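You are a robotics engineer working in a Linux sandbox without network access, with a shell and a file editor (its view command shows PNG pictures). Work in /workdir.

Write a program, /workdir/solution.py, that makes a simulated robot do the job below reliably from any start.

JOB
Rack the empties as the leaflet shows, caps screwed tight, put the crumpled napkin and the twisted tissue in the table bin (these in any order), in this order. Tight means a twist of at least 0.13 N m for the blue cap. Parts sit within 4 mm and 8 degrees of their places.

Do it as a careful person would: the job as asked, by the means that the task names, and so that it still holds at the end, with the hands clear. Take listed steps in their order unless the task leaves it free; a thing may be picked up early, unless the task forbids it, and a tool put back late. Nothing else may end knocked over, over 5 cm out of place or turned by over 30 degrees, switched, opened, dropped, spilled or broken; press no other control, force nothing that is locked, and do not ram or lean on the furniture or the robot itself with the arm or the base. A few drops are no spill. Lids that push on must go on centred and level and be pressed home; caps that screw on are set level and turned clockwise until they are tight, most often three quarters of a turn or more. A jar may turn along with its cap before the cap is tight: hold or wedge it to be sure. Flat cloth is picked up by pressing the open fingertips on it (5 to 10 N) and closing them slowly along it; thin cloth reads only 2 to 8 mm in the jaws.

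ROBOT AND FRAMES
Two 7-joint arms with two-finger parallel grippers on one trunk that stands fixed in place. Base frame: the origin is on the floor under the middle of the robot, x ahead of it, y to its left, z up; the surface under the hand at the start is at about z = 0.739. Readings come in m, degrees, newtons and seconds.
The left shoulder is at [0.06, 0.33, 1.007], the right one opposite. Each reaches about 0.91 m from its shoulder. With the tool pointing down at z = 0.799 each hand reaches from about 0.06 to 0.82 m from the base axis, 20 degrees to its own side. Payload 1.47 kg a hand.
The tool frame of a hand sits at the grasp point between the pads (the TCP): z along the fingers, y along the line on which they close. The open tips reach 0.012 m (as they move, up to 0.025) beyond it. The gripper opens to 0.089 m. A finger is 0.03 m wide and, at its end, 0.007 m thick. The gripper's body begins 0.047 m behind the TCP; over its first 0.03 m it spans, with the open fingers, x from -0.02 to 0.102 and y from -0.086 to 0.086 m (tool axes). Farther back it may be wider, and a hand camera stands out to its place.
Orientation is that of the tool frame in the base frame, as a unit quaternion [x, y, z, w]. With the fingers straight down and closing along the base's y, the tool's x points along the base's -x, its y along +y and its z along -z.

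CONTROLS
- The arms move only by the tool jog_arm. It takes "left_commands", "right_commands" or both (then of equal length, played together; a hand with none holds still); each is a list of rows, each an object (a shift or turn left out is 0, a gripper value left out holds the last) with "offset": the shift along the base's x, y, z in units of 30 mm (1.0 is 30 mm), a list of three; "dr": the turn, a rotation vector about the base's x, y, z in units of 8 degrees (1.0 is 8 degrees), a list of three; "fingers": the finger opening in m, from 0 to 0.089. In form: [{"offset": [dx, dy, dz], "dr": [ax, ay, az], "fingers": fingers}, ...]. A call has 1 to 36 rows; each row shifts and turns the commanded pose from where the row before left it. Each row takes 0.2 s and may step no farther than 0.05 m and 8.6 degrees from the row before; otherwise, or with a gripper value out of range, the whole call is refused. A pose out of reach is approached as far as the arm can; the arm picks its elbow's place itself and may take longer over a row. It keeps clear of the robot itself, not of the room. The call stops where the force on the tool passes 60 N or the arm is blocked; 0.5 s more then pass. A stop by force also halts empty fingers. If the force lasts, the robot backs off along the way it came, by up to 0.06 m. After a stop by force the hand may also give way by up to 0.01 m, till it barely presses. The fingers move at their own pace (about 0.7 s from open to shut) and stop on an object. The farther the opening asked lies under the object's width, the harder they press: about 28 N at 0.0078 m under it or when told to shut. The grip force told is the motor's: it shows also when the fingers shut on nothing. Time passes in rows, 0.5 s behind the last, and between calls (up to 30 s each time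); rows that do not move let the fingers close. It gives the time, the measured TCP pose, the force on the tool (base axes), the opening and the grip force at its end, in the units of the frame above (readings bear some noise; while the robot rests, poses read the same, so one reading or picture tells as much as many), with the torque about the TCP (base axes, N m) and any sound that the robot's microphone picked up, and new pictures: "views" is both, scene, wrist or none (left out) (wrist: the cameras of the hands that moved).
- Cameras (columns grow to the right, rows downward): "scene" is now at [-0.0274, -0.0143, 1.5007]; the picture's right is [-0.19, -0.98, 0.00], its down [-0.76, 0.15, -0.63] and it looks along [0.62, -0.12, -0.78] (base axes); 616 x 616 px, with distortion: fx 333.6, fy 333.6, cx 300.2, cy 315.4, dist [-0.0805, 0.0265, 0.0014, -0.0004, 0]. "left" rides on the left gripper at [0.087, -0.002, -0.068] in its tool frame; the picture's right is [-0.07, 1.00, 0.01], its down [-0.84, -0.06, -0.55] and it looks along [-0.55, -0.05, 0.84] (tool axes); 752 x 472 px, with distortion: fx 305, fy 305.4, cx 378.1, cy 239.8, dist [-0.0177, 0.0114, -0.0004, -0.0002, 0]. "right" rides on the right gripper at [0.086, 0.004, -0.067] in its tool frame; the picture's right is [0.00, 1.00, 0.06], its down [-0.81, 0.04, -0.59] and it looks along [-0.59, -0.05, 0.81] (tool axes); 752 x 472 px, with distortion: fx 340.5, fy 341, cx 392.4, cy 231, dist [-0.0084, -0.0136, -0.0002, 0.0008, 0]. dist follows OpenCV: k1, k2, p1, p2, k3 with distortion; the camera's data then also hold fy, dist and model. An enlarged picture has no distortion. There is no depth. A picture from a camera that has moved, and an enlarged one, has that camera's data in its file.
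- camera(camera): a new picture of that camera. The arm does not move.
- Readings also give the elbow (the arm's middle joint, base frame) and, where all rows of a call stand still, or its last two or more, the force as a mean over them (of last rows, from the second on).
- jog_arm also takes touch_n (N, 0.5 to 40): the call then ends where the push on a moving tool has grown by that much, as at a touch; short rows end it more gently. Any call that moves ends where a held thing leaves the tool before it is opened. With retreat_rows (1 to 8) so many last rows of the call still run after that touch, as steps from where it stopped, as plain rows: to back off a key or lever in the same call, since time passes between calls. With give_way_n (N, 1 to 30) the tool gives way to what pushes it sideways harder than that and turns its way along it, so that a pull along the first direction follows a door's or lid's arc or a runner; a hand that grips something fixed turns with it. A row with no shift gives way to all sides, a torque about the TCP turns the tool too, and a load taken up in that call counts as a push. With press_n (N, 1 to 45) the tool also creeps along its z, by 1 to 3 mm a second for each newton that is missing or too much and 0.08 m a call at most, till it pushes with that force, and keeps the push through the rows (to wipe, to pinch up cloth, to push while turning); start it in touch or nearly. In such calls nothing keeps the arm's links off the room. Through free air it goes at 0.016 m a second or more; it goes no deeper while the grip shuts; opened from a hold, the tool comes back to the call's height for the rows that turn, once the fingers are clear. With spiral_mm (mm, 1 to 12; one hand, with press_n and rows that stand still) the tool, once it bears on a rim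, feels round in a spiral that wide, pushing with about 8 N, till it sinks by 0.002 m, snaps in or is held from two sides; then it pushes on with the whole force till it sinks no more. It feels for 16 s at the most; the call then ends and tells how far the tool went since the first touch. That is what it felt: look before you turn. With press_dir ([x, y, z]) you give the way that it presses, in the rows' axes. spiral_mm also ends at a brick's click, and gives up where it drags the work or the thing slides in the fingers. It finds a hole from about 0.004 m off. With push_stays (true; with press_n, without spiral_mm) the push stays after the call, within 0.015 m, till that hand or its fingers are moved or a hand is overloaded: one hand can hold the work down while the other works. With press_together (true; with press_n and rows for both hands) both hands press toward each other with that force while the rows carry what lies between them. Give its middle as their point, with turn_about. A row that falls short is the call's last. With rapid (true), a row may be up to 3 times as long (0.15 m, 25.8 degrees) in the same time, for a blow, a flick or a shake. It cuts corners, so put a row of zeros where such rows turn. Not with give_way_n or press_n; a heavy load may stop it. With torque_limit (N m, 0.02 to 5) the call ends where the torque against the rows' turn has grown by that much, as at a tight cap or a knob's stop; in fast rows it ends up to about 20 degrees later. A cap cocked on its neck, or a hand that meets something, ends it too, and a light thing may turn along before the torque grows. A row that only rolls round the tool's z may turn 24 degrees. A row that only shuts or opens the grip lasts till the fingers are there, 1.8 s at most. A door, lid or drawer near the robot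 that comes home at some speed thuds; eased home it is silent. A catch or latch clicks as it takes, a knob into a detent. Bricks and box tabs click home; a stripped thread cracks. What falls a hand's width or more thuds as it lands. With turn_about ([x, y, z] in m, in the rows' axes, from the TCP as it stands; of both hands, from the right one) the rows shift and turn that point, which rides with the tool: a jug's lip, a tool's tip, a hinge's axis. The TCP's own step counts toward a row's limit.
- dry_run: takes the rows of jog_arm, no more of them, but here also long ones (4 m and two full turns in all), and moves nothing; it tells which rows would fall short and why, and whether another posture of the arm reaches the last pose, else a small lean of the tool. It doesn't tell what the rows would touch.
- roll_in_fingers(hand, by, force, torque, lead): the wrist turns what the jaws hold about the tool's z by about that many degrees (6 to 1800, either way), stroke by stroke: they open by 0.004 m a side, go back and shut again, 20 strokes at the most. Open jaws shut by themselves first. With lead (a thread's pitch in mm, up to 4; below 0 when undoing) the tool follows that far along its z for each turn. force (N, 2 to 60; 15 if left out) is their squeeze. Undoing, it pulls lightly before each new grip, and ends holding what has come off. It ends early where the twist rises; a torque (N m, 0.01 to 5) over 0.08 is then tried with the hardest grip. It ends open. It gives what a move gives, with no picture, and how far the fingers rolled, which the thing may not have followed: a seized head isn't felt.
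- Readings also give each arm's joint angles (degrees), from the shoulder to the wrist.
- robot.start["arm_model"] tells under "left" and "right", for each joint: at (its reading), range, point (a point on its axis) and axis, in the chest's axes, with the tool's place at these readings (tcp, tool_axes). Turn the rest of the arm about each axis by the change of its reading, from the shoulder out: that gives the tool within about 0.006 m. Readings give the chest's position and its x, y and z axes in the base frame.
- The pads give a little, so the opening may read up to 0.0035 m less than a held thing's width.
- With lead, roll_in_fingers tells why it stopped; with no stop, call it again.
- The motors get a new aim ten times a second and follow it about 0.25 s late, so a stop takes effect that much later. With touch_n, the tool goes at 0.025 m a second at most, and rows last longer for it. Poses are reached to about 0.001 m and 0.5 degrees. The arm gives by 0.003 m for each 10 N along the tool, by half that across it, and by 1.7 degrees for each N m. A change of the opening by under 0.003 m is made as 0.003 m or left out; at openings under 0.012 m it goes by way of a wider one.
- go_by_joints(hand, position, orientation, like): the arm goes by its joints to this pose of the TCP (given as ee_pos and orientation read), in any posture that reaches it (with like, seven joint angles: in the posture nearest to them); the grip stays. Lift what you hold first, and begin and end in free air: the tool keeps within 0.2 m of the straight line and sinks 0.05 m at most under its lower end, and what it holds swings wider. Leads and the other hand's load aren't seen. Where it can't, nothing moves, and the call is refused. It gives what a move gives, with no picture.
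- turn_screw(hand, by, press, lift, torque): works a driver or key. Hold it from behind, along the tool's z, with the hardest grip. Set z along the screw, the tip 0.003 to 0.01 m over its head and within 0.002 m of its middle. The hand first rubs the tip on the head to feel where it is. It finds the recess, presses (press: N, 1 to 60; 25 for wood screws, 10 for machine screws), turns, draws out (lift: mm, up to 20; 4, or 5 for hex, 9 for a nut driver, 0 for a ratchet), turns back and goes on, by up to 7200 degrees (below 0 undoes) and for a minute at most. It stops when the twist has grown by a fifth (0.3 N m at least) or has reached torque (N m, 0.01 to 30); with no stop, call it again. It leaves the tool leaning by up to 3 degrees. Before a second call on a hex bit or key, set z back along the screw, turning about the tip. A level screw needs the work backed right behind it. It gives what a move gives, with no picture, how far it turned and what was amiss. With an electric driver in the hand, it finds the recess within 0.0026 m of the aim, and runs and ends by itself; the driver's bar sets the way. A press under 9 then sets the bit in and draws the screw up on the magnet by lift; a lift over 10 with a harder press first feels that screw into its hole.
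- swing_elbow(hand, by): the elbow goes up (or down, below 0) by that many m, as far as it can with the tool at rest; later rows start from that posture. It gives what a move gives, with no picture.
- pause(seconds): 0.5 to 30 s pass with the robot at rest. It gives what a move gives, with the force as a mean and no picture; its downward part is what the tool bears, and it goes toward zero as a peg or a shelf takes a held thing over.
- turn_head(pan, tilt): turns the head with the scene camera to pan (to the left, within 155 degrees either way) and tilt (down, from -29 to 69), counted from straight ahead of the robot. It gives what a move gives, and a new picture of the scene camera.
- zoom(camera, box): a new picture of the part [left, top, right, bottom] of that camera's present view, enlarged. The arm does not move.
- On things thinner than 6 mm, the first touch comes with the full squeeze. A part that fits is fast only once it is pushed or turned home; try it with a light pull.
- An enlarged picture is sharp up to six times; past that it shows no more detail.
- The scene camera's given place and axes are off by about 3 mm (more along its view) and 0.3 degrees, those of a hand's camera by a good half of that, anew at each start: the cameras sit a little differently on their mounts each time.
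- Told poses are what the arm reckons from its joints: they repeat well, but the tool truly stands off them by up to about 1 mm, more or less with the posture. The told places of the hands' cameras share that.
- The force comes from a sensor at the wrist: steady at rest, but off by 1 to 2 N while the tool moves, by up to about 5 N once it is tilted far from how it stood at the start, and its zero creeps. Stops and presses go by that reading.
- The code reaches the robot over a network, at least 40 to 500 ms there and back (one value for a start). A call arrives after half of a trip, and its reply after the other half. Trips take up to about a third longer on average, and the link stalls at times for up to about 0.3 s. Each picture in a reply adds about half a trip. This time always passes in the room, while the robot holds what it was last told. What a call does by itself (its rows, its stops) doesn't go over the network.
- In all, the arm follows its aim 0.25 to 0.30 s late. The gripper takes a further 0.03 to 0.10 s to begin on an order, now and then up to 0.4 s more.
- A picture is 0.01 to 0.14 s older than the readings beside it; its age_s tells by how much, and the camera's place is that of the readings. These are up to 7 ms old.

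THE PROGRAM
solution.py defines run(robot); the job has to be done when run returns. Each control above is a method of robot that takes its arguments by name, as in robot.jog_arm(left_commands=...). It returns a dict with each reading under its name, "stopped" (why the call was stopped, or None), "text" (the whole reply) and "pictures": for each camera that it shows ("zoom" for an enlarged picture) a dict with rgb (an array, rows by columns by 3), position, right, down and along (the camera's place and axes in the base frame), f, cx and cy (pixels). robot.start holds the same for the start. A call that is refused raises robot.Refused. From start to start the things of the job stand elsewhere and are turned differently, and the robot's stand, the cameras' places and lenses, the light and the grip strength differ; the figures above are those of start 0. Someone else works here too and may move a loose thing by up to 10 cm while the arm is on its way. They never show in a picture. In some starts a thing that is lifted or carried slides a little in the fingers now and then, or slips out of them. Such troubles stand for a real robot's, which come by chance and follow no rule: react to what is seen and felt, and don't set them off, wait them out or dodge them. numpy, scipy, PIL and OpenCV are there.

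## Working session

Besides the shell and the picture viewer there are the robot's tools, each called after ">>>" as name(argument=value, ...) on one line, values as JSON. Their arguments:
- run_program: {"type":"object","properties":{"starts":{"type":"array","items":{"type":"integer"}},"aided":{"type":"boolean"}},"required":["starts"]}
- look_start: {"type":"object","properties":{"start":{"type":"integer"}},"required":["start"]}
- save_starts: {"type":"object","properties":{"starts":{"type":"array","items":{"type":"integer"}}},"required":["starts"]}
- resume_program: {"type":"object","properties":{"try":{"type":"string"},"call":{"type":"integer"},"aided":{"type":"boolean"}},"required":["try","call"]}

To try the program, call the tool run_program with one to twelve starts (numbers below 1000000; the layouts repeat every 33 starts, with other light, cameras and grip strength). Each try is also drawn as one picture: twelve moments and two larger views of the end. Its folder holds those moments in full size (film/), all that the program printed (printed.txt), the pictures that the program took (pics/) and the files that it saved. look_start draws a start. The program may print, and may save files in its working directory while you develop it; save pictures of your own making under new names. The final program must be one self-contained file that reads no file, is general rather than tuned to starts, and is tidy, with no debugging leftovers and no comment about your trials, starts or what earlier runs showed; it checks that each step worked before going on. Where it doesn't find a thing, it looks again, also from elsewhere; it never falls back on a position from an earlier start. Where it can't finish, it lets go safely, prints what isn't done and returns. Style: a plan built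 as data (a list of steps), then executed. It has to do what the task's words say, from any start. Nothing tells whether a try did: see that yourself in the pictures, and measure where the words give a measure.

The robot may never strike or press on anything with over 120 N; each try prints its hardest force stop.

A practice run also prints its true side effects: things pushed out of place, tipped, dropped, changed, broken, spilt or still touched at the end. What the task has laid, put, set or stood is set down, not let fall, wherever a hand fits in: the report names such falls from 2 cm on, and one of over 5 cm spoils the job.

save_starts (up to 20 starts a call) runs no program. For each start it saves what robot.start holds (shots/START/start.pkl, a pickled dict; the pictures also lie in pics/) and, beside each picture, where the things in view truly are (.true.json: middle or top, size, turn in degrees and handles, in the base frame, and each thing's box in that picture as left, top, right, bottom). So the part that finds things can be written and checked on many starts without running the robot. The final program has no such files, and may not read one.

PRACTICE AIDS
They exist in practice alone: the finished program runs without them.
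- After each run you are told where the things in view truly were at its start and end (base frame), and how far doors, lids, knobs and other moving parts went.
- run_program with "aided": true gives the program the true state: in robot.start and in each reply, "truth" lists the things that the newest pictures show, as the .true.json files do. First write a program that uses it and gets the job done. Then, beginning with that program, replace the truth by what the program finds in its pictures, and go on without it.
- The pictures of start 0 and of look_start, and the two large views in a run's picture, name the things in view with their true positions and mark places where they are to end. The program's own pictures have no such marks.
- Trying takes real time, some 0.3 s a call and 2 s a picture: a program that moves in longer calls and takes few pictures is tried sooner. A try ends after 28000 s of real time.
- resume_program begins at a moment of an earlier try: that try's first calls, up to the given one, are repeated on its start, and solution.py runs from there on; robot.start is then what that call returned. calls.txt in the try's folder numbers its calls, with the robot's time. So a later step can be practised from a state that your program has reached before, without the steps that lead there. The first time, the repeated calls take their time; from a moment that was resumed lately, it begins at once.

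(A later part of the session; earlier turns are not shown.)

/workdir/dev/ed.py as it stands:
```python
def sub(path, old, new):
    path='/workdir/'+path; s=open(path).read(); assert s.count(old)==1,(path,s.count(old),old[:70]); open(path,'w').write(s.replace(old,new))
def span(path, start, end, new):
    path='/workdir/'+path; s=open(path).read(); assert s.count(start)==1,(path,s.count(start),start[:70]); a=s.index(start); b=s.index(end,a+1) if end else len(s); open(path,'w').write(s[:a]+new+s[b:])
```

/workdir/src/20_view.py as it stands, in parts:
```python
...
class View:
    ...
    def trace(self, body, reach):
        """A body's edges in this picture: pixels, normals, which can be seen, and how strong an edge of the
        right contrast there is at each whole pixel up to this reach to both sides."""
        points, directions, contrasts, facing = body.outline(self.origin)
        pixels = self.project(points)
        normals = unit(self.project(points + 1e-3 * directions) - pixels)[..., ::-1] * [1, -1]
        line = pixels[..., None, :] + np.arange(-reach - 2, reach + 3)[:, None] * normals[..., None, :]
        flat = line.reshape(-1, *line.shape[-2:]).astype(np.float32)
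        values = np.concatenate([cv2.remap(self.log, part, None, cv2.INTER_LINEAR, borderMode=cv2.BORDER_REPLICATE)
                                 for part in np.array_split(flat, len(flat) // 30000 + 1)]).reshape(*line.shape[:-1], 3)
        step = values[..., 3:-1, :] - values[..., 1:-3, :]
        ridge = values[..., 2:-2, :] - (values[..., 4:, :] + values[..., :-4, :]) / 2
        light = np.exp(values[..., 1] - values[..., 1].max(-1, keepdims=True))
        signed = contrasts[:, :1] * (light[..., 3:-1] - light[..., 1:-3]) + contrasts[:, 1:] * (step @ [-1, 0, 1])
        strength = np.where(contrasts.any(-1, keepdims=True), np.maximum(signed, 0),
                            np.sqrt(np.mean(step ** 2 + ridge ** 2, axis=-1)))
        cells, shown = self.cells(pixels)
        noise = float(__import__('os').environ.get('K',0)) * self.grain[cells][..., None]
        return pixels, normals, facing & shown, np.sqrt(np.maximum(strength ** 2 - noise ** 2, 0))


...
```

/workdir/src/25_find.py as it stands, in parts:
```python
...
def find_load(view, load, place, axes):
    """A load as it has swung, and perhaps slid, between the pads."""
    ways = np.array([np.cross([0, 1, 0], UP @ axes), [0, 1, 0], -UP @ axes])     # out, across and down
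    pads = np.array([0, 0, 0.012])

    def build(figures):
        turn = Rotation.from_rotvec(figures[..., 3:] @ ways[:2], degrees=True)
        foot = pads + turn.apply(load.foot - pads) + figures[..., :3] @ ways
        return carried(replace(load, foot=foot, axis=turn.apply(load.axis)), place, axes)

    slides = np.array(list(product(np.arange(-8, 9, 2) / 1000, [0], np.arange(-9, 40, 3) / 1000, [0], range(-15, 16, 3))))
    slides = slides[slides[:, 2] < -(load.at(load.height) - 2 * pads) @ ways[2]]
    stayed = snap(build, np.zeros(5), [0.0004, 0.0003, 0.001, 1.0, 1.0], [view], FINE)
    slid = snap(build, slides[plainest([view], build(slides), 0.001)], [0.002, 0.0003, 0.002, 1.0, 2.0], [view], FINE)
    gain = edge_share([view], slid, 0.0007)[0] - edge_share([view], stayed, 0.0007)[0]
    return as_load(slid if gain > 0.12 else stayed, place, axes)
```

```bash
cd /workdir/dev && export OMP_NUM_THREADS=1; (K=1.3 python3 t_close.py 021_start40 021_start41 021_start48 019_start34 019_start39 > ../out/k13.txt &  K=2 python3 t_close.py 021_start40 021_start41 021_start48 019_start34 019_start39 > ../out/k2.txt; wait); cut -c1-170 ../out/k13.txt ../out/k2.txt | sed 's/_start/_/g'
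```

```text
bin    spot  n= 15 mean [ 1.4 -1.1 -0.7  0. ] sd [0.6 0.9 0.5 0. ] worst 2.2 021_48:535 q 0.58 021_40:659 med 0.64 neg 0.34
bottle load  n= 25 mean [ 0.7  0.3 -0.2 -0.1] sd [0.8 0.5 1.1 0.7] worst 3.5 019_34:66 q 0.21 019_39:70 med 0.60 neg 0.00
bottle loadL n=  8 mean [-0.2  0.2 -1.7 -1.2] sd [4.1 0.3 3.5 2.1] worst 10.1 021_41:275 q 0.30 019_34:88 med 0.45 neg 0.00
bottle lying n=  8 mean [2.4 0.  0.1 0. ] sd [6.3 0.9 0.5 0. ] worst 16.5 019_34:85 q 0.42 021_41:266 med 0.48 neg 0.44
bottle neck  n= 13 mean [0.2 0.1 0.3 0. ] sd [0.9 0.6 0.4 0. ] worst 2.4 019_34:186 q 0.33 019_34:186 med 0.79 neg 0.00
bottle sits  n=  8 mean [0.5 0.3 0.3 0. ] sd [0.6 0.5 0.5 0. ] worst 1.4 019_39:169 q 0.58 021_41:257 med 0.63 neg 0.24
bottle spot  n= 18 mean [0.6 0.4 0.2 0. ] sd [0.4 0.4 0.2 0. ] worst 0.9 019_34:105 q 0.62 019_39:58 med 0.74 neg 0.34
can    load  n= 14 mean [-0.3  0.4 -0.1  0.2] sd [0.7 0.6 0.8 0.3] worst 1.9 021_48:118 q 0.79 021_40:527 med 0.85 neg 0.00
can    sits  n=  4 mean [ 0.4  0.1 -0.1  0. ] sd [0.3 0.7 0.6 0. ] worst 1.4 021_40:535 q 0.78 021_48:423 med 0.79 neg 0.49
can    spot  n= 26 mean [ 0.4  0.1 -0.1  0. ] sd [0.8 1.8 0.2 0. ] worst 3.4 019_34:444 q 0.55 019_34:382 med 0.80 neg 0.51
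cap    load  n= 42 mean [  0.6   0.1   0.3 -12.6] sd [ 0.6  0.6  1.2 46.2] worst 3.3 021_48:86 q 0.70 021_40:443 med 0.75 neg 0.00
cap    sits  n= 10 mean [ 0.6  0.2 -0.7  0. ] sd [0.9 0.5 0.6 0. ] worst 1.9 021_40:508 q 0.78 021_40:464 med 0.83 neg 0.27
cap    spot  n= 29 mean [ 0.6 -0.1 -0.1  0. ] sd [0.4 0.6 0.5 0. ] worst 1.3 021_40:472 q 0.69 021_41:383 med 0.80 neg 0.49
cup    load  n= 16 mean [-0.6  0.7 -4.9 -0.6] sd [ 2.2  1.4 11.5  3. ] worst 30.6 021_41:214 q 0.36 021_41:214 med 0.74 neg 0.00
cup    sits  n=  4 mean [-0.4  0.7 -0.4  0. ] sd [0.8 1.3 0.6 0. ] worst 2.2 021_40:622 q 0.75 021_40:622 med 0.78 neg 0.31
cup    spot  n= 12 mean [-0.6  0.3 -0.5  0. ] sd [1.6 0.7 0.3 0. ] worst 3.1 021_48:495 q 0.67 021_48:188 med 0.79 neg 0.46
glass  load  n= 22 mean [-0.4  0.1  0.3  0.1] sd [0.5 0.6 1.  0.5] worst 2.6 021_48:159 q 0.52 021_41:483 med 0.67 neg 0.00
glass  sits  n=  8 mean [-0.5 -0.4 -0.1  0. ] sd [0.6 0.6 0.3 0. ] worst 1.4 021_40:566 q 0.61 021_48:481 med 0.65 neg 0.38
glass  spot  n= 20 mean [-0.5  0.2  0.1  0. ] sd [0.6 1.  0.2 0. ] worst 2.7 021_48:150 q 0.57 021_48:150 med 0.73 neg 0.44
bin    spot  n= 15 mean [ 1.4 -1.1 -0.7  0. ] sd [0.6 1.  0.5 0. ] worst 2.2 021_48:535 q 0.55 021_40:659 med 0.62 neg 0.33
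bottle load  n= 25 mean [0.5 0.3 0.  0.2] sd [1.  0.5 1.2 1.7] worst 5.4 019_39:67 q 0.14 019_39:72 med 0.57 neg 0.00
bottle loadL n=  8 mean [-0.5  0.1 -1.8 -1.2] sd [4.  0.3 3.4 1.9] worst 10.4 021_41:275 q 0.31 021_41:282 med 0.43 neg 0.00
bottle lying n=  8 mean [2.4 0.  0.1 0. ] sd [6.3 0.9 0.5 0. ] worst 16.6 019_34:85 q 0.39 021_41:266 med 0.47 neg 0.43
bottle neck  n= 13 mean [0.2 0.1 0.3 0. ] sd [0.9 0.6 0.4 0. ] worst 2.4 019_34:186 q 0.30 019_34:186 med 0.77 neg 0.00
bottle sits  n=  8 mean [0.5 0.3 0.3 0. ] sd [0.6 0.5 0.5 0. ] worst 1.4 019_39:169 q 0.53 021_41:257 med 0.61 neg 0.18
bottle spot  n= 18 mean [0.6 0.4 0.2 0. ] sd [0.4 0.4 0.2 0. ] worst 0.9 019_34:105 q 0.54 019_39:58 med 0.72 neg 0.30
can    load  n= 14 mean [-0.3  0.4 -0.1  0.2] sd [0.7 0.6 0.8 0.3] worst 1.9 021_48:118 q 0.77 021_40:527 med 0.82 neg 0.00
can    sits  n=  4 mean [ 0.4  0.1 -0.1  0. ] sd [0.3 0.7 0.6 0. ] worst 1.4 021_40:535 q 0.74 021_48:423 med 0.78 neg 0.49
can    spot  n= 26 mean [ 0.4  0.1 -0.1  0. ] sd [0.8 1.8 0.2 0. ] worst 3.4 019_34:444 q 0.53 019_34:382 med 0.76 neg 0.49
cap    load  n= 42 mean [  0.6   0.1   0.3 -12.6] sd [ 0.6  0.6  1.2 46.2] worst 3.3 021_48:86 q 0.68 021_41:387 med 0.74 neg 0.00
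cap    sits  n= 10 mean [ 0.5  0.2 -0.7  0. ] sd [0.9 0.5 0.6 0. ] worst 1.9 021_40:508 q 0.77 019_39:226 med 0.81 neg 0.27
cap    spot  n= 29 mean [ 0.5 -0.1 -0.1  0. ] sd [0.4 0.6 0.5 0. ] worst 1.4 021_40:472 q 0.62 021_41:383 med 0.78 neg 0.42
cup    load  n= 16 mean [-1.9  0.6 -4.6 -0.7] sd [ 3.9  1.4 10.8  2.7] worst 31.1 021_41:214 q 0.20 021_41:214 med 0.71 neg 0.00
cup    sits  n=  4 mean [-0.7  0.5 -0.4  0. ] sd [1.1 1.1 0.6 0. ] worst 2.2 021_40:622 q 0.74 021_40:622 med 0.76 neg 0.22
cup    spot  n= 12 mean [-0.6  0.3 -0.5  0. ] sd [1.6 0.7 0.3 0. ] worst 3.1 021_48:495 q 0.59 021_48:495 med 0.76 neg 0.38
glass  load  n= 22 mean [-0.4  0.1  0.4  0.1] sd [0.5 0.6 1.1 0.5] worst 2.9 021_48:159 q 0.49 021_41:483 med 0.65 neg 0.00
glass  sits  n=  8 mean [-0.5 -0.4 -0.1  0. ] sd [0.6 0.6 0.3 0. ] worst 1.4 021_40:566 q 0.60 021_48:481 med 0.63 neg 0.37
glass  spot  n= 20 mean [-0.5  0.2  0.1  0. ] sd [0.6 0.9 0.2 0. ] worst 2.7 021_48:150 q 0.55 021_48:150 med 0.72 neg 0.38
```

```bash
cd /workdir/dev && python3 - <<'E'
from ed import *
sub('src/20_view.py','''        noise = float(__import__('os').environ.get('K',0)) * self.grain[cells][..., None]''','''        noise = 1.5 * self.grain[cells][..., None]''')
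sub('src/25_find.py','''    slides = np.array(list(product(np.arange(-8, 9, 2) / 1000, [0], np.arange(-9, 40, 3) / 1000, [0], range(-15, 16, 3))))''',
'''    slides = np.array(list(product(range(-8, 9, 2), [0], range(-36, 40, 3), [0], range(-15, 16, 3)))) / [1e3, 1, 1e3, 1, 1]''')
E
cd .. && dev/build && cd dev && SHOW="019_start39:70 019_start39:67 021_start41:214 021_start41:210 019_start34:85 021_start41:275 021_start41:266 019_start34:88" V=1 python3 t_close.py 021_start41 019_start34 019_start39 | cut -c1-150
```

```text
2060 solution.py
bottle load  n=  2 mean [ 1.9  0.2  0.  -1.1] sd [0.2 0.1 0.2 0.5] worst 0.3 019_start39:67 q 0.19 019_start39:70 med 0.20 neg 0.00
     019_start39:67 [ 2.1  0.1  0.3 -0.6] [0.21 0.  ]
     019_start39:70 [ 1.8  0.3 -0.2 -1.6] [0.19 0.  ]
bottle loadL n=  2 mean [ 5.5 -0.  -1.6 -3.6] sd [4.2 0.  2.3 1.2] worst 4.7 021_start41:275 q 0.30 019_start34:88 med 0.38 neg 0.00
     021_start41:275 [ 9.6 -0.  -3.8 -4.7] [0.47 0.  ]
     019_start34:88 [ 1.3  0.   0.7 -2.4] [0.3 0. ]
bottle lying n=  2 mean [10.1 -0.3 -0.   0. ] sd [8.8 0.3 0.2 0. ] worst 8.8 021_start41:266 q 0.41 021_start41:266 med 0.43 neg 0.41
     021_start41:266 [ 1.4 -0.1  0.1  0. ] [0.41 0.41]
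     019_start34:85 [18.9 -0.6 -0.2  0. ] [0.45 0.37]
cup    load  n=  2 mean [  0.6   3.4 -16.5  -0.2] sd [5.7 0.7 5.1 2.7] worst 7.6 021_start41:214 q 0.45 021_start41:214 med 0.57 neg 0.00
     021_start41:210 [ -5.    2.7 -11.4  -3. ] [0.68 0.  ]
     021_start41:214 [  6.3   4.1 -21.5   2.5] [0.45 0.  ]
```

View /workdir/out/a.png

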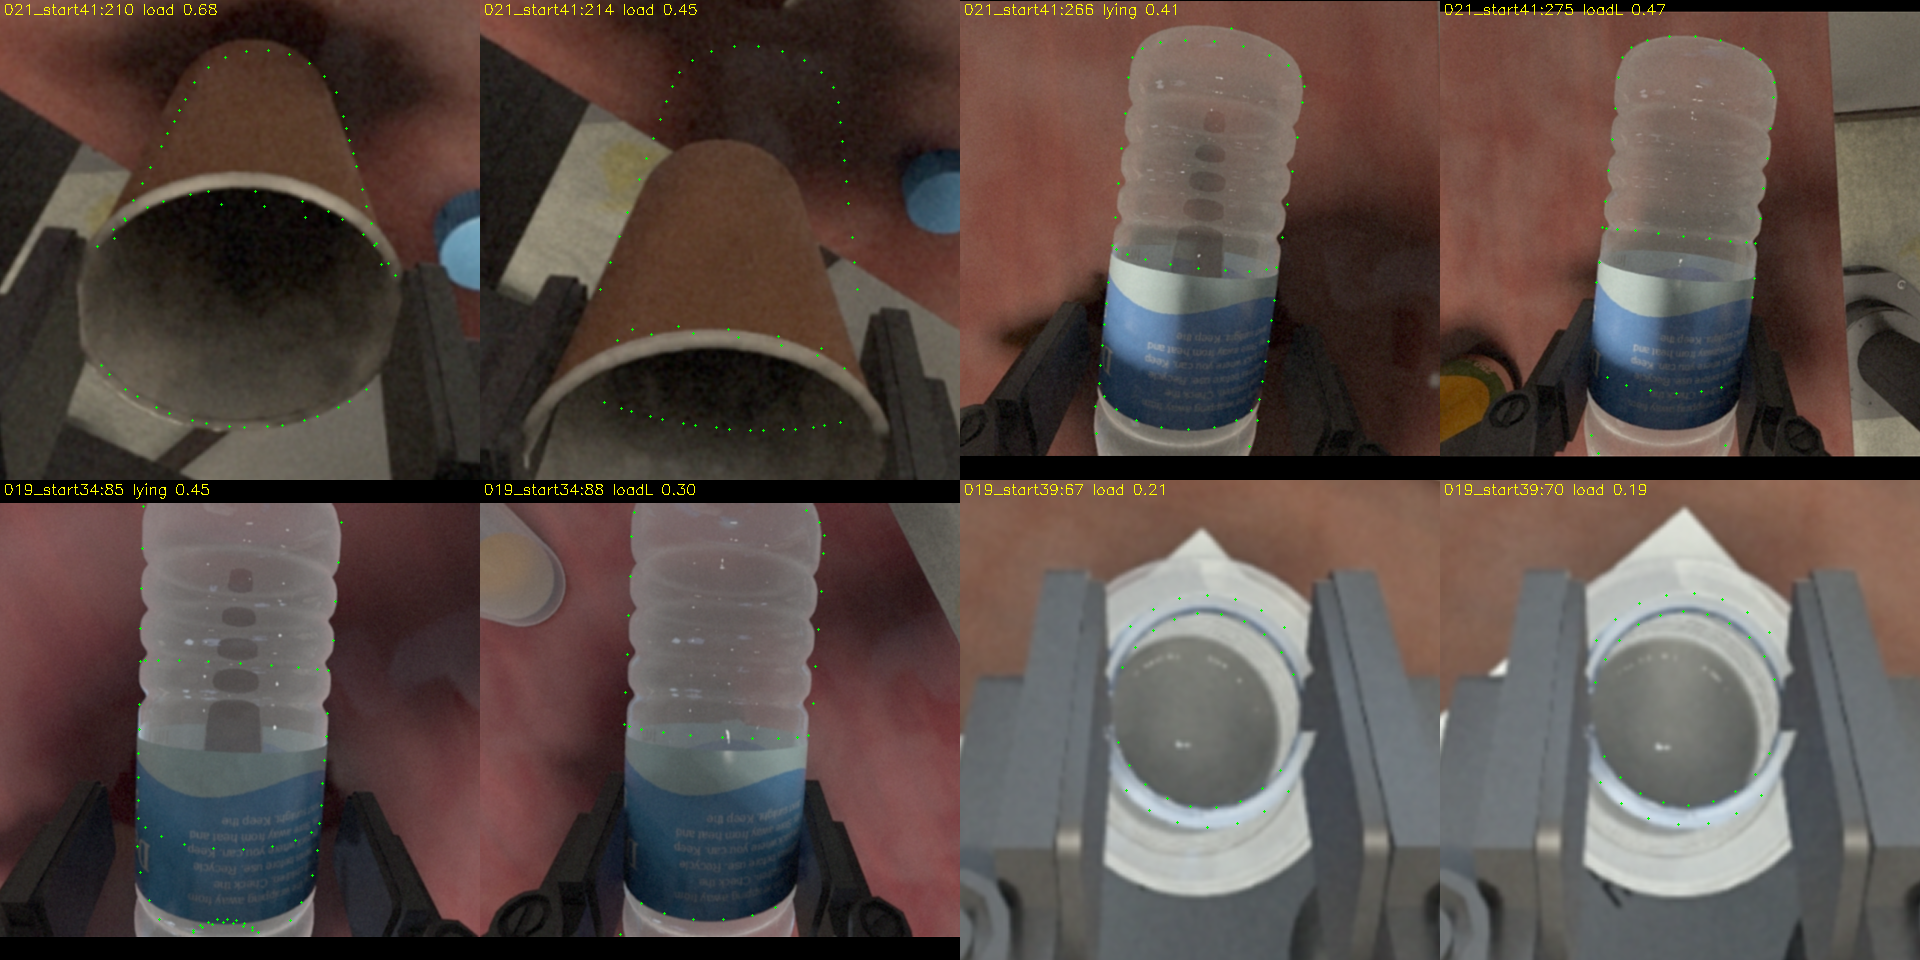

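```bash
cd /workdir && awk -F'[][]' '$2>=200 && $2<=232' runs/021_start41/moves.txt | cut -c1-200; grep -h -A3 'load cup' runs/021_start4[08]/log.txt | grep 'load cup' | cut -c1-120
```

```text
[200] 280.7 r 4r  (0.468 -0.180 1.057 20 -0) F [0.1, 0.2, -0.3] T [-0.07, 0.02, 0.03] w 0.0572 3.0 q [19, -8, 1, 111, 0, 77, 0]  
[201] 282.1 r 4r  (0.481 -0.272 1.058 10 -1) F [0.0, 0.1, -0.3] T [-0.04, 0.0, 0.01] w 0.0572 2.3 q [13, -9, -5, 112, -1, 79, -1]  
[202] 283.6 r 4r  (0.481 -0.272 0.960 10 -1) F [0.0, 0.4, -0.2] T [-0.07, 0.01, 0.02] w 0.0572 2.5 q [12, -7, -5, 126, 0, 62, -2]  
[203] 285.0 r 4r  (0.480 -0.271 0.864 10 -1) F [0.4, 0.1, -0.2] T [-0.03, 0.07, 0.02] w 0.0572 2.7 q [12, 1, -4, 134, 0, 46, -2]  
[203] >> SETUP Setback('there is no clear way for the right arm')
[204] camera {'camera': 'right'}
[204]   load cup q=0.80 err[-1.4 -0.8 0.2] tilt 1/0.5 dfoot [0.2 -0.0 0.4]
[205] 287.4 r 4r  (0.480 -0.271 0.961 10 -1) F [0.2, 0.3, -0.3] T [-0.05, 0.03, 0.02] w 0.0572 2.7 q [12, -8, -4, 126, -1, 62, -1]  
[206] 288.8 r 4r  (0.480 -0.271 1.057 10 -1) F [0.1, 0.2, -0.2] T [-0.05, 0.02, 0.02] w 0.0572 2.2 q [12, -10, -4, 113, 0, 78, -2]  
[207] 290.6 r 6r  (0.466 -0.094 1.058 30 -1) F [0.3, 0.6, -0.1] T [-0.12, 0.04, 0.02] w 0.0572 3.2 q [22, -1, 8, 103, 0, 79, 0]  
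[208] 292.1 r 4r  (0.467 -0.095 0.961 30 -1) F [0.2, 0.2, 0.1] T [-0.04, 0.03, 0.01] w 0.0572 2.2 q [22, 1, 8, 116, 0, 64, 0]  
[209] 293.5 r 4r  (0.466 -0.094 0.864 30 -1) F [0.2, 0.2, 0.4] T [-0.04, 0.02, 0.02] w 0.0588 1.2 q [22, 9, 8, 124, -2, 48, 1]  
[210] camera {'camera': 'right'}
[210]   load cup q=0.75 err[-4.5 -5.7 -13.2] tilt 4/1.2 dfoot [-4.4 -1.2 23.2]
[211] 294.8 r 1r  (0.470 -0.094 0.886 30 -0) F [0.2, 0.4, -0.2] T [-0.09, 0.03, 0.01] w 0.0564 1.6 q [22, 6, 8, 123, -1, 50, 1]  
[212] camera {'camera': 'right'}
[212]   load cup q=0.54 err[7.8 0.0 -33.6] tilt 5/11.3 dfoot [22.2 1.0 0.2]
[213] 296.2 r 2r  (0.467 -0.094 0.889 30 -11) F [0.0, 0.5, -0.3] T [-0.09, 0.02, 0.03] w 0.0564 2.0 q [26, 13, 4, 112, -1, 66, 1]  
[214] camera {'camera': 'right'}
[214]   load cup q=0.57 err[2.9 -3.1 -35.3] tilt 11/0.2 dfoot [-0.1 0.2 0.8]
[215] 300.2 r 15r {'touch_n': 3.0} (0.467 -0.094 0.845 30 -11) F [0.4, 0.4, -0.2] T [-0.08, 0.06, 0.01] w 0.0564 2.0 q [26, 17, 4, 115, -1, 60, 1]  
[216] 303.0 r 11r {'touch_n': 2.5} (0.468 -0.094 0.836 30 -11) F [0.2, 0.4, 0.0] T [-0.07, 0.02, 0.02] w 0.0564 1.8 q [26, 18, 4, 114, -2, 59, 1]  
[216]   down short 0.5
[217] 304.0 r 1r  (0.467 -0.094 0.835 30 -11) F [0.1, 0.4, 0.0] T [-0.08, 0.01, 0.03] w 0.0736 0.0 q [26, 18, 4, 115, -2, 59, 1]  
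[218] 305.1 r 2r  (0.467 -0.094 0.890 30 -11) F [0.5, 0.3, -0.6] T [-0.07, 0.09, 0.01] w 0.0736 0.1 q [26, 14, 4, 111, -1, 67, 1]  
[219] 306.6 r 4r  (0.467 -0.094 0.987 30 -12) F [0.1, 0.1, -0.6] T [-0.06, 0.04, 0.01] w 0.0736 0.0 q [26, 9, 5, 101, 0, 82, 0]  
[220] 308.2 r 5r  (0.448 -0.177 1.091 19 8) F [0.7, 0.2, -0.4] T [-0.05, 0.1, 0.03] w 0.0736 0.0 q [21, -19, 1, 118, 0, 73, 3]  
[221] 309.8 r 5r  (0.428 -0.260 1.196 9 28) F [0.6, 0.8, -0.2] T [-0.08, 0.08, -0.02] w 0.0736 0.0 q [17, -38, -3, 123, -5, 68, 6]  
[222] 311.5 r 5r  (0.409 -0.344 1.300 -2 47) F [0.5, 0.6, -0.1] T [-0.06, 0.06, -0.02] w 0.0736 0.1 q [10, -50, -5, 122, -10, 60, 8]  
[223] 312.5 r 1r  (0.409 -0.345 1.300 -2 47) F [0.3, 0.5, 0.0] T [-0.05, 0.06, -0.02] w 0.0876 0.1 q [10, -50, -5, 122, -10, 60, 8]  
[224] camera {'camera': 'scene'}
[225] zoom {'camera': 'scene', 'box': [344, 169, 537, 362]}
[226] zoom {'camera': 'scene', 'box': [209, 182, 386, 359]}
[227] zoom {'camera': 'scene', 'box': [48, 180, 237, 370]}
[228] camera {'camera': 'left'}
[229] zoom {'camera': 'left', 'box': [96, 28, 660, 382]}
[230] camera {'camera': 'right'}
[231] zoom {'camera': 'right', 'box': [51, 67, 580, 399]}
[231]   caddy q=0.99 (0.633 -0.091 0.738) 2.5 1.071
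[231]   survey  missing {} bot1 bot1 pap6 pap3 cap1 gla1 cap1 can2 gla0 cup1
[231] >> SETUP DONE
[231] >> Done: free the hemmed in
[231]   transfer right bottle tilt 16.0 pick(0.676 -0.536 0.933 -20 16) -> Stand(0.677 0.008 0.744)
[232] 318.1 r 1r  (0.409 -0.345 1.300 -2 47) F [0.3, 0.4, 0.1] T [-0.04, 0.07, -0.01] w 0.0476 0.2 q [10, -50, -5, 122, -10, 60, 8]  
[259]   load cup q=0.82 at(0.386 0.026 0.837) dfoot [-1.0 -0.6 -0.5]
[261]   load cup q=0.81 at(0.422 -0.082 0.829) dfoot [-0.5 -0.0 0.5]
[262]   load cup q=0.81 at(0.422 -0.082 0.829) dfoot [-0.2 -0.2 -0.2]
[607]   load cup q=0.82 err[0.1 0.2 0.3] tilt 0/0.7 dfoot [-1.1 -0.2 -0.5]
[614]   load cup q=0.81 err[0.1 0.7 -0.0] tilt 1/0.3 dfoot [-0.4 0.2 0.3]
[191]   load cup q=0.82 err[0.2 0.0 1.4] tilt 1/1.3 dfoot [-1.1 1.2 -1.2]
[195]   load cup q=0.79 err[0.1 0.1 1.3] tilt 1/1.0 dfoot [-0.6 0.1 0.0]
[197]   load cup q=0.72 err[-0.9 0.3 0.4] tilt 2/1.3 dfoot [-0.3 0.3 0.1]
[498]   load cup q=0.67 err[-2.0 -2.7 -0.3] tilt 1/0.7 dfoot [0.4 0.9 1.0]
[504]   load cup q=0.76 err[-2.6 1.0 -0.4] tilt 1/1.0 dfoot [0.7 0.0 0.7]
```

```bash
cd /workdir && dev/sum 021 020 | cut -c1-700; grep -n '10.6N' runs/02*/moves.txt
```

```text
020_start39 
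   [8] >> left one from ([0, -46, 1, 118, 2, 65, -2], 0.01)
    
   [9] >>      ([53, 4, -3, 116, 51, 35, -77], 0.002)
    
   [11] >> left three from ([1, -46, 0, 118, 2, 65, -2], 0.002)
    
   [12] >>      ([18, -46, 4, 134, 12, 50, -14], 0.025)
    
   [13] >>      ([40, -27, 1, 136, 26, 33, -37], 0.003)
    
   [14] >>      ([54, 5, -4, 116, 51, 35, -76], 0.001)
    
   [16] >> left six from ([1, -46, 0, 118, 2, 66, -2], 0.004)
    
   [17] >>      ([9, -49, 3, 127, 6, 58, -7], 0.019)
    
   [18] >>      ([19, -47, 4, 134, 12, 50, -14], 0.023)
    
   [19] >>      ([29, -39, 4, 138, 18, 40, -23], 0.016)
    
   [20] >>      ([40, -27, 1, 136, 26, 33, -37], 0.002)
    
   [21] >>      ([52, -12, -4, 129, 39, 30, -57], 0.005)
    
   [22] >>      ([55, 4, -4, 116, 51, 35, -77], 0.001)
    
   [24] >> left three+swing from ([1, -46, 0, 118, 1, 65, -2], 0.004)
    
   [26] >>      ([19, -46, 4, 134, 12, 50, -14], 0.023) ([19, -46, 4, 134, 12, 50, -14], 0.023)
    
   [28] >>      ([41, -27, 0, 136, 26, 33, -38], 0.001) ([41, -27, 0, 136, 26, 32, -38], 0.001)
    
   [30] >>      ([55, 4, -4, 116, 51, 35, -77], 0.002) ([55, 4, -4, 116, 51, 35, -77], 0.002)
    
   [35] >> left one from ([13, -56, 2, 133, 6, 46, -5], 0.02)
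    
   [36] >>      ([28, 12, -24, 97, 20, 62, -58], 0.02)
    
   [38] >> left three from ([15, -56, 2, 133, 5, 46, -4], 0.014)
    
   [39] >>      ([24, -39, -11, 130, 8, 46, -21], 0.048)
    
   [40] >>      ([32, -15, -23, 117, 14, 52, -41], 0.032)
    
   [41] >>      ([30, 13, -26, 98, 20, 62, -58], 0.022)
    
   [43] >> left six from ([16, -56, 1, 133, 4, 46, -4], 0.008)
    
   [44] >>      ([21, -49, -5, 133, 5, 45, -11], 0.032)
    
   [45] >>      ([25, -39, -11, 130, 6, 46, -20], 0.052)
    
   [46] >>      ([30, -28, -18, 125, 9, 49, -30], 0.052)
    
   [47] >>      ([33, -16, -24, 118, 13, 52, -40], 0.034)
    
   [48] >>      ([34, -2, -27, 108, 18, 57, -50], 0.003)
    
   [49] >>      ([31, 13, -27, 97, 20, 63, -58], 0.024)
    
   [51] >> left three+swing from ([17, -56, 0, 133, 2, 45, -2], 0.004)
    
   [53] >>      ([27, -39, -13, 130, 5, 46, -19], 0.057) ([27, -39, -13, 130, 5, 46, -19], 0.056)
    
   [55] >>      ([36, -16, -26, 118, 13, 52, -40], 0.037) ([36, -16, -26, 118, 13, 52, -40], 0.037)
    
   [57] >>      ([34, 13, -30, 97, 21, 62, -59], 0.027) ([34, 13, -30, 97, 21, 62, -59], 0.027)
    
   [62] >> right one from ([11, -56, 2, 132, 2, 48, -1], 0.013)
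    
   [63] >>      ([28, 56, 49, 48, -68, 85, 83], 0.054)
    
   [65] >> right three from ([10, -55, 2, 131, 3, 49, -2], 0.013)
    
   [66] >>      ([-5, -36, 30, 128, -2, 41, 26], 0.111)
    
   [67] >>      ([-65, -13, 102, 105, -21, 47, 60], 0.057)
    
   [68] >>      ([-111, -56, 130, 51, 14, 69, 58], 0.063)
    
   [70] >> right six from ([10, -55, 2, 131, 4, 48, -2], 0.017)
    
   [71] >>      ([4, -47, 15, 132, 3, 43, 10], 0.088)
    
   [72] >>      ([-5, -36, 30, 128, -1, 41, 25], 0.112)
    
   [73] >>      ([-19, -24, 50, 119, -10, 42, 44], 0.096)
    
   [74] >>      ([-68, -13, 104, 104, -20, 48, 59], 0.057)
    
   [75] >>      ([-92, -35, 122, 85, 2, 53, 54], 0.097)
    
   [76] >>      ([-111, -55, 131, 51, 14, 69, 58], 0.063)
    
   [78] >> right three+swing from ([10, -56, 2, 132, 3, 48, -2], 0.016)
    
   [80] >>      ([-5, -37, 30, 128, -1, 40, 26], 0.111) ([23, -31, 9, 127, -26, 44, 43], 0.031)
    
   [82] >>      ([20, 5, 25, 102, -40, 55, 71], 0.009) ([20, 5, 25, 102, -40, 55, 71], 0.008)
    
   [84] >>      ([38, 49, 21, 50, -46, 76, 79], 0.024) ([38, 49, 20, 50, -45, 76, 79], 0.023)
    
   [89] >> right one from ([10, -50, -8, 122, -18, 62, 14], 0.072)
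    
   [90] >>      ([2, 28, 14, 76, -7, 76, 96], 0.02)
    
   [92] >> right three from ([9, -50, -8, 122, -16, 62, 13], 0.068)
    
   [93] >>      ([-1, -26, 9, 114, -17, 68, 44], 0.026)
    
   [94] >>      ([-2, 2, 17, 96, -16, 77, 74], 0.003)
    
   [95] >>      ([1, 28, 16, 76, -8, 77, 97], 0.022)
    
   [97] >> right six from ([8, -50, -8, 122, -15, 62, 12], 0.067)
    
   [98] >>      ([2, -39, 2, 120, -16, 64, 28], 0.008)
    
   [99] >>      ([-2, -26, 10, 115, -17, 68, 44], 0.029)
    
   [100] >>      ([-4, -12, 16, 106, -17, 73, 60], 0.017)
    
   [101] >>      ([-4, 2, 18, 96, -16, 77, 74], 0.004)
    
   [102] >>      ([-2, 16, 18, 85, -13, 79, 86], 0.018)
    
   [103] >>      ([0, 28, 17, 76, -8, 76, 97], 0.024)
    
   [105] >> right three+swing from ([7, -50, -8, 122, -15, 62, 12], 0.063)
    
   [107] >>      ([-3, -26, 10, 114, -16, 68, 43], 0.03) ([-3, -26, 10, 115, -16, 68, 43], 0.03)
    
   [109] >>      ([-5, 3, 19, 95, -16, 77, 74], 0.004) ([-5, 3, 19, 95, -16, 77, 74], 0.004)
    
   [111] >>      ([-1, 28, 18, 76, -9, 77, 97], 0.025) ([-1, 28, 18, 76, -9, 76, 97], 0.025)
    real 139 cpu 1 clock 232.8
021_start40 d12.5 d7.7 
   [149] >> SETUP there is no room to turn the cap over
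    g3.4 g0.1 g4.8 
   [189] >> SETUP Setback('there is no clear way for the right arm')
    g18.6 
   [226] >> SETUP Setback('there is no clear way for the left arm')
    g4.9 
   [260] >> SETUP Setback('there is no clear way for the left arm')
    
   [282] >> SETUP DONE
    |botr0 g5.3 |botr65 g2.8 g0.1 g6.6 |botr0 g6.7 |capr0 m0.26 
   [413] >> screw on cap (back left): the cap lay mouth up
    |capr0 m-0.08 t99! t6! |capr8 m-0.14 L[481]e2f7 t95! t6! |canr0 g3.6 |glal-10 g19.0 |glar0 g18.8 |cupr0 g3.3 |papl0 g10.2 g0.0 |papl0 g12.7 g0.0 real 923 cpu 81 clock 963.0
021_start41 d14.8 
   [83] >> SETUP there is no room to turn the cap over
    g2.9 g0.1 g4.5 
   [122] >> SETUP Setback('there is no clear way for the right arm')
    g19.2 
   [162] >> SETUP Setback('there is no clear way for the right arm')
    g3.4 
   [203] >> SETUP Setback('there is no clear way for the right arm')
    L[210]e13f23 L[212]e34f22 L[214]e35f1 
   [231] >> SETUP DONE
    |botr16 g4.6 g0.1 g6.2 |botr-65 g2.2 g0.1 g3.5 g0.1 g4.0 g0.0 g6.7 L[275]e9f10 L[282]e10f0 |botr8 g3.5 g0.1 g6.9 |capr16 m-0.09 t15! t8! |capr0 m-0.08 t62! t10! |canr0 g4.0 |glal16 g18.4 |glal8 g18.9 |cupr8 
   [508] >> rack cup (front right): the cup is not where it was
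    |cupr16 g2.9 |papl0 g11.6 g0.1 |papl0 g15.4 g0.1 real 838 cpu 70 clock 886.7
021_start48 d10.6 
   [83] >> SETUP there is no room to turn the cap over
    L[86]e3f1 g4.4 
   [121] >> SETUP Setback('there is no clear way for the right arm')
    g3.2 g0.1 g16.6 
   [158] >> SETUP Setback('there is no clear way for the right arm')
    g2.8 
   [194] >> SETUP Setback('there is no clear way for the left arm')
    
   [216] >> SETUP DONE
    |botr8 g6.1 |botr-65 g3.5 g0.0 g5.1 |botr0 g5.7 |capl0 m-0.08 t121! t12! |capr8 m-0.10 t125! t11! |canr0 g10.6 |glar8 g3.7 g0.1 g16.1 |glal0 g18.5 |cupr8 g2.8 |papl8 g16.4 g0.0 |papl-10 g12.6 g0.1 real 808 cpu 67 clock 828.2
runs/021_start48/moves.txt:546:[410]   grip 54.3 -> 55.6 10.6N
```

```bash
cd /workdir && awk -F'[][]' '$2>=408 && $2<=422' runs/021_start48/moves.txt | cut -c1-150;  awk -F'[][]' '$2>=426 && $2<=438' runs/021_start48/moves.txt | grep -i 'grip\|near' | cut -c1-150; grep 'grip' runs/019_start3*/log.txt | awk '$4>44 && $4<54' | cut -c6-80 | head -30
```

```text
[408] 603.0 r 13r {'touch_n': 4.0} (0.491 -0.220 0.867 10 -0) F [-0.2, 0.4, 0.0] T [-0.07, -0.02, 0.0] w 0.0736 0.0 q [33, 3, -19, 131, 1, 46, 3]  
[409] camera {'camera': 'right'}
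[409]   near can q=0.88 err[-1.6 -1.4 -0.0] tilt 0/0.0 moved [-2.6 0.3]
[410] 604.2 r 1r  (0.491 -0.220 0.867 10 -0) F [0.3, 0.4, 0.1] T [-0.08, 0.04, 0.0] w 0.0556 10.6 q [33, 3, -19, 131, 1, 46, 3]  
[410]   grip 54.3 -> 55.6 10.6N
[411] 605.4 r 3r  (0.491 -0.220 0.932 10 -0) F [0.1, 0.5, -0.4] T [-0.08, 0.01, -0.01] w 0.0556 3.3 q [33, -2, -18, 126, -1, 57, 5]  
[412] camera {'camera': 'right'}
[412]   load can q=0.84 err[-0.7 -0.8 0.4] tilt 0/0.5 dfoot [1.7 -0.1 -0.1]
[413] 607.2 r 4r  (0.491 -0.220 1.052 10 -0) F [-0.2, 0.6, -0.3] T [-0.1, -0.02, -0.01] w 0.0556 4.1 q [32, -7, -16, 110, -2, 76, 6]  
[414] 609.0 r 6r  (0.644 -0.191 1.052 -10 -1) F [0.1, 0.3, 0.3] T [-0.05, 0.01, 0.01] w 0.0556 3.7 q [28, 29, -22, 66, 10, 88, 18]  
[415] 610.8 r 5r  (0.709 -0.176 0.933 -10 -1) F [-0.4, 0.5, -0.6] T [-0.08, -0.04, 0.0] w 0.0556 3.9 q [24, 46, -19, 58, 14, 79, 17]  
[416] camera {'camera': 'right'}
[416]   load can q=0.86 err[-1.2 -0.9 1.1] tilt 1/1.1 dfoot [-0.7 -1.6 -0.4]
[416]   caddy q=0.76 err[-0.3 -0.9 -0.0] yaw 0.2 s 1.072/1.067
[417] 611.9 r 1r  (0.708 -0.177 0.934 -10 -0) F [-0.1, 0.4, -0.6] T [-0.07, -0.01, 0.0] w 0.0556 3.7 q [24, 44, -20, 60, 14, 78, 17]  
[418] 612.7 r 1r  (0.707 -0.177 0.933 -10 -0) F [0.1, 0.6, -0.3] T [-0.08, 0.01, 0.0] w 0.0556 4.0 q [24, 44, -20, 60, 14, 78, 17]  
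[419] 617.0 r 18r {'touch_n': 3.0} (0.707 -0.177 0.878 -10 -0) F [0.0, 0.2, -0.1] T [-0.03, 0.02, 0.0] w 0.0556 3.7 q [25, 46, -19, 67, 14, 70, 16]  
[420] 619.2 r 9r {'touch_n': 2.5} (0.708 -0.176 0.873 -10 -0) F [-0.1, 0.6, 0.1] T [-0.09, -0.01, 0.01] w 0.0556 3.4 q [25, 46, -19, 67, 15, 69, 16] s
[420]   down short 4.1
[421] 620.2 r 1r  (0.708 -0.177 0.874 -10 -0) F [0.0, 0.7, 0.0] T [-0.09, 0.01, 0.01] w 0.0664 0.2 q [25, 46, -19, 67, 15, 69, 16]  
[422] 621.2 r 2r  (0.707 -0.177 0.933 -10 0) F [0.1, 0.3, 0.0] T [-0.04, 0.03, 0.0] w 0.0664 0.1 q [24, 44, -19, 61, 13, 77, 17]  
[428]   near glass q=0.75 err[-0.3 -1.6 0.5] tilt 0/0.0 moved [-1.7 0.4]
[431]   near glass q=0.64 err[-0.9 -2.0 0.5] tilt 0/0.0 moved [-0.6 -0.4]
[432]   grip 58.8 -> 59.6 3.7N
[433]   grip 63.6 -> 63.6 0.1N
[434]   grip 56.8 -> 59.6 16.1N
```

```bash
cd /workdir/dev && cat exp/topple.py && cat mkexp && cat t_plan.py && cat all.sh
```

```text
def run(robot):
    job = Job(robot)
    job.carry_out(PLAN[0])
    w = job.world
    mode = int(w.caddy.place[0] * 1000) % 1
    def knock(name):
        thing = [t for t in w.loose if t.kind.name == name and t.upright][0]
        tr = relay(w, thing)
        arm = job.take(tr)
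        if name == "cap":
            return arm
        job.hover(arm, tr.landing)
        p = pose_with(arm.load, tr.landing.foot + 0.045 * UP, arm.pose[3], min(arm.pose[4] + 48, 70))[0]
        job.steer(arm, p)
        arm.feel_down(raised(p, -0.035), 2.5, 0.002)
        arm.grip(0.088); arm.grasp = None
        arm.move(raised(arm.pose, 0.12))
        job.survey()
    try:
        job.turn_over(knock("cap"))
        job.survey()
        arm = knock("cap")
        orig, n = Arm.pinch, [0]
        def once(self, *a):
            n[0] += 1
            if n[0] == 2: raise Setback("left on edge")
            orig(self, *a)
        Arm.pinch = once
        try: job.turn_over(arm)
        except Setback as e: print("SETUP", e)
        Arm.pinch = orig
        job.free_hands(); w.loose.pop(); job.survey()
    except Setback as e:
        print("SETUP", e); job.free_hands(); job.survey()
    for name in ("can", "glass", "cup"):
        try: knock(name)
        except Exception as e:
            print("SETUP", repr(e)); job.free_hands(); job.survey()
    print("SETUP DONE")
    try:
        for step in PLAN[1:]:
            if not job.carry_out(step):
                job.free_hands()
            print("Done:", step)
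    finally:
        job.wind_up()
#!/bin/bash
# dev/mkexp NAME : src + dev/exp/NAME.py (defines run) + logging hooks
cd /workdir; cat src/*.py dev/exp/$1.py dev/wrap.py > solution.py; python3 -m py_compile solution.py; rm -rf __pycache__
from vis import *
import pickle,os
from dataclasses import replace
def world(L):
    w=pickle.load(open(f'/workdir/out/w{L}.pkl','rb')); w.done=[]; w.__dict__.pop('racked',0)
    for t in w.loose+[w.bin]: t.kind=S.KINDS[t.kind.name]
    return w
if __name__=='__main__':
  for L in map(int,sys.argv[1:]):
    w=world(L); t0=time.time(); out=f'{L:2d}'
    def do(tr):
        w.loose.remove(tr.thing)
        return f'{tr.thing.kind.name[:2]}-{tr.side[0]}{tr.grasp.tilt:.0f}'
    for i,st in enumerate(S.PLAN):
        later=replace(w,loose=[],done=S.PLAN[:i])
        for th in [t for t in w.loose if t.kind.name==st.thing and not any(S.picks(later,t))]:
            tr=S.relay(w,th); out+=' early:'+(do(tr) if tr else 'FAIL')
            if tr: w.loose.append(th.set_down(tr.landing.foot))
    for st in S.PLAN:
        if not st.thing: continue
        landing=S.landing_of(w,st)
        out+=' '
        for _ in range(4):
            tr=S.next_transfer(w,st.thing,landing)
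            if tr is None: out+='FAIL'; break
            out+=do(tr)
            if st.thing=='cap' and tr.landing is landing: out+=f'/{10*len(landing.stroke(S.Space(w,tr.side),tr.grasp))-10}'
            if tr.landing is landing: break
            w.loose.append(tr.thing.set_down(tr.landing.foot)); out+='>'
        w.done.append(st)
    print(out,round(time.time()-t0),flush=True)
#!/bin/bash
cd /workdir/dev; export OMP_NUM_THREADS=1 OPENBLAS_NUM_THREADS=1
python3 $1 0 1 2 3 4 5 6 7 8 9 > /tmp/a 2>&1 & python3 $1 10 11 12 13 14 15 16 17 18 19 > /tmp/b 2>&1; wait; cat /tmp/a /tmp/b
```

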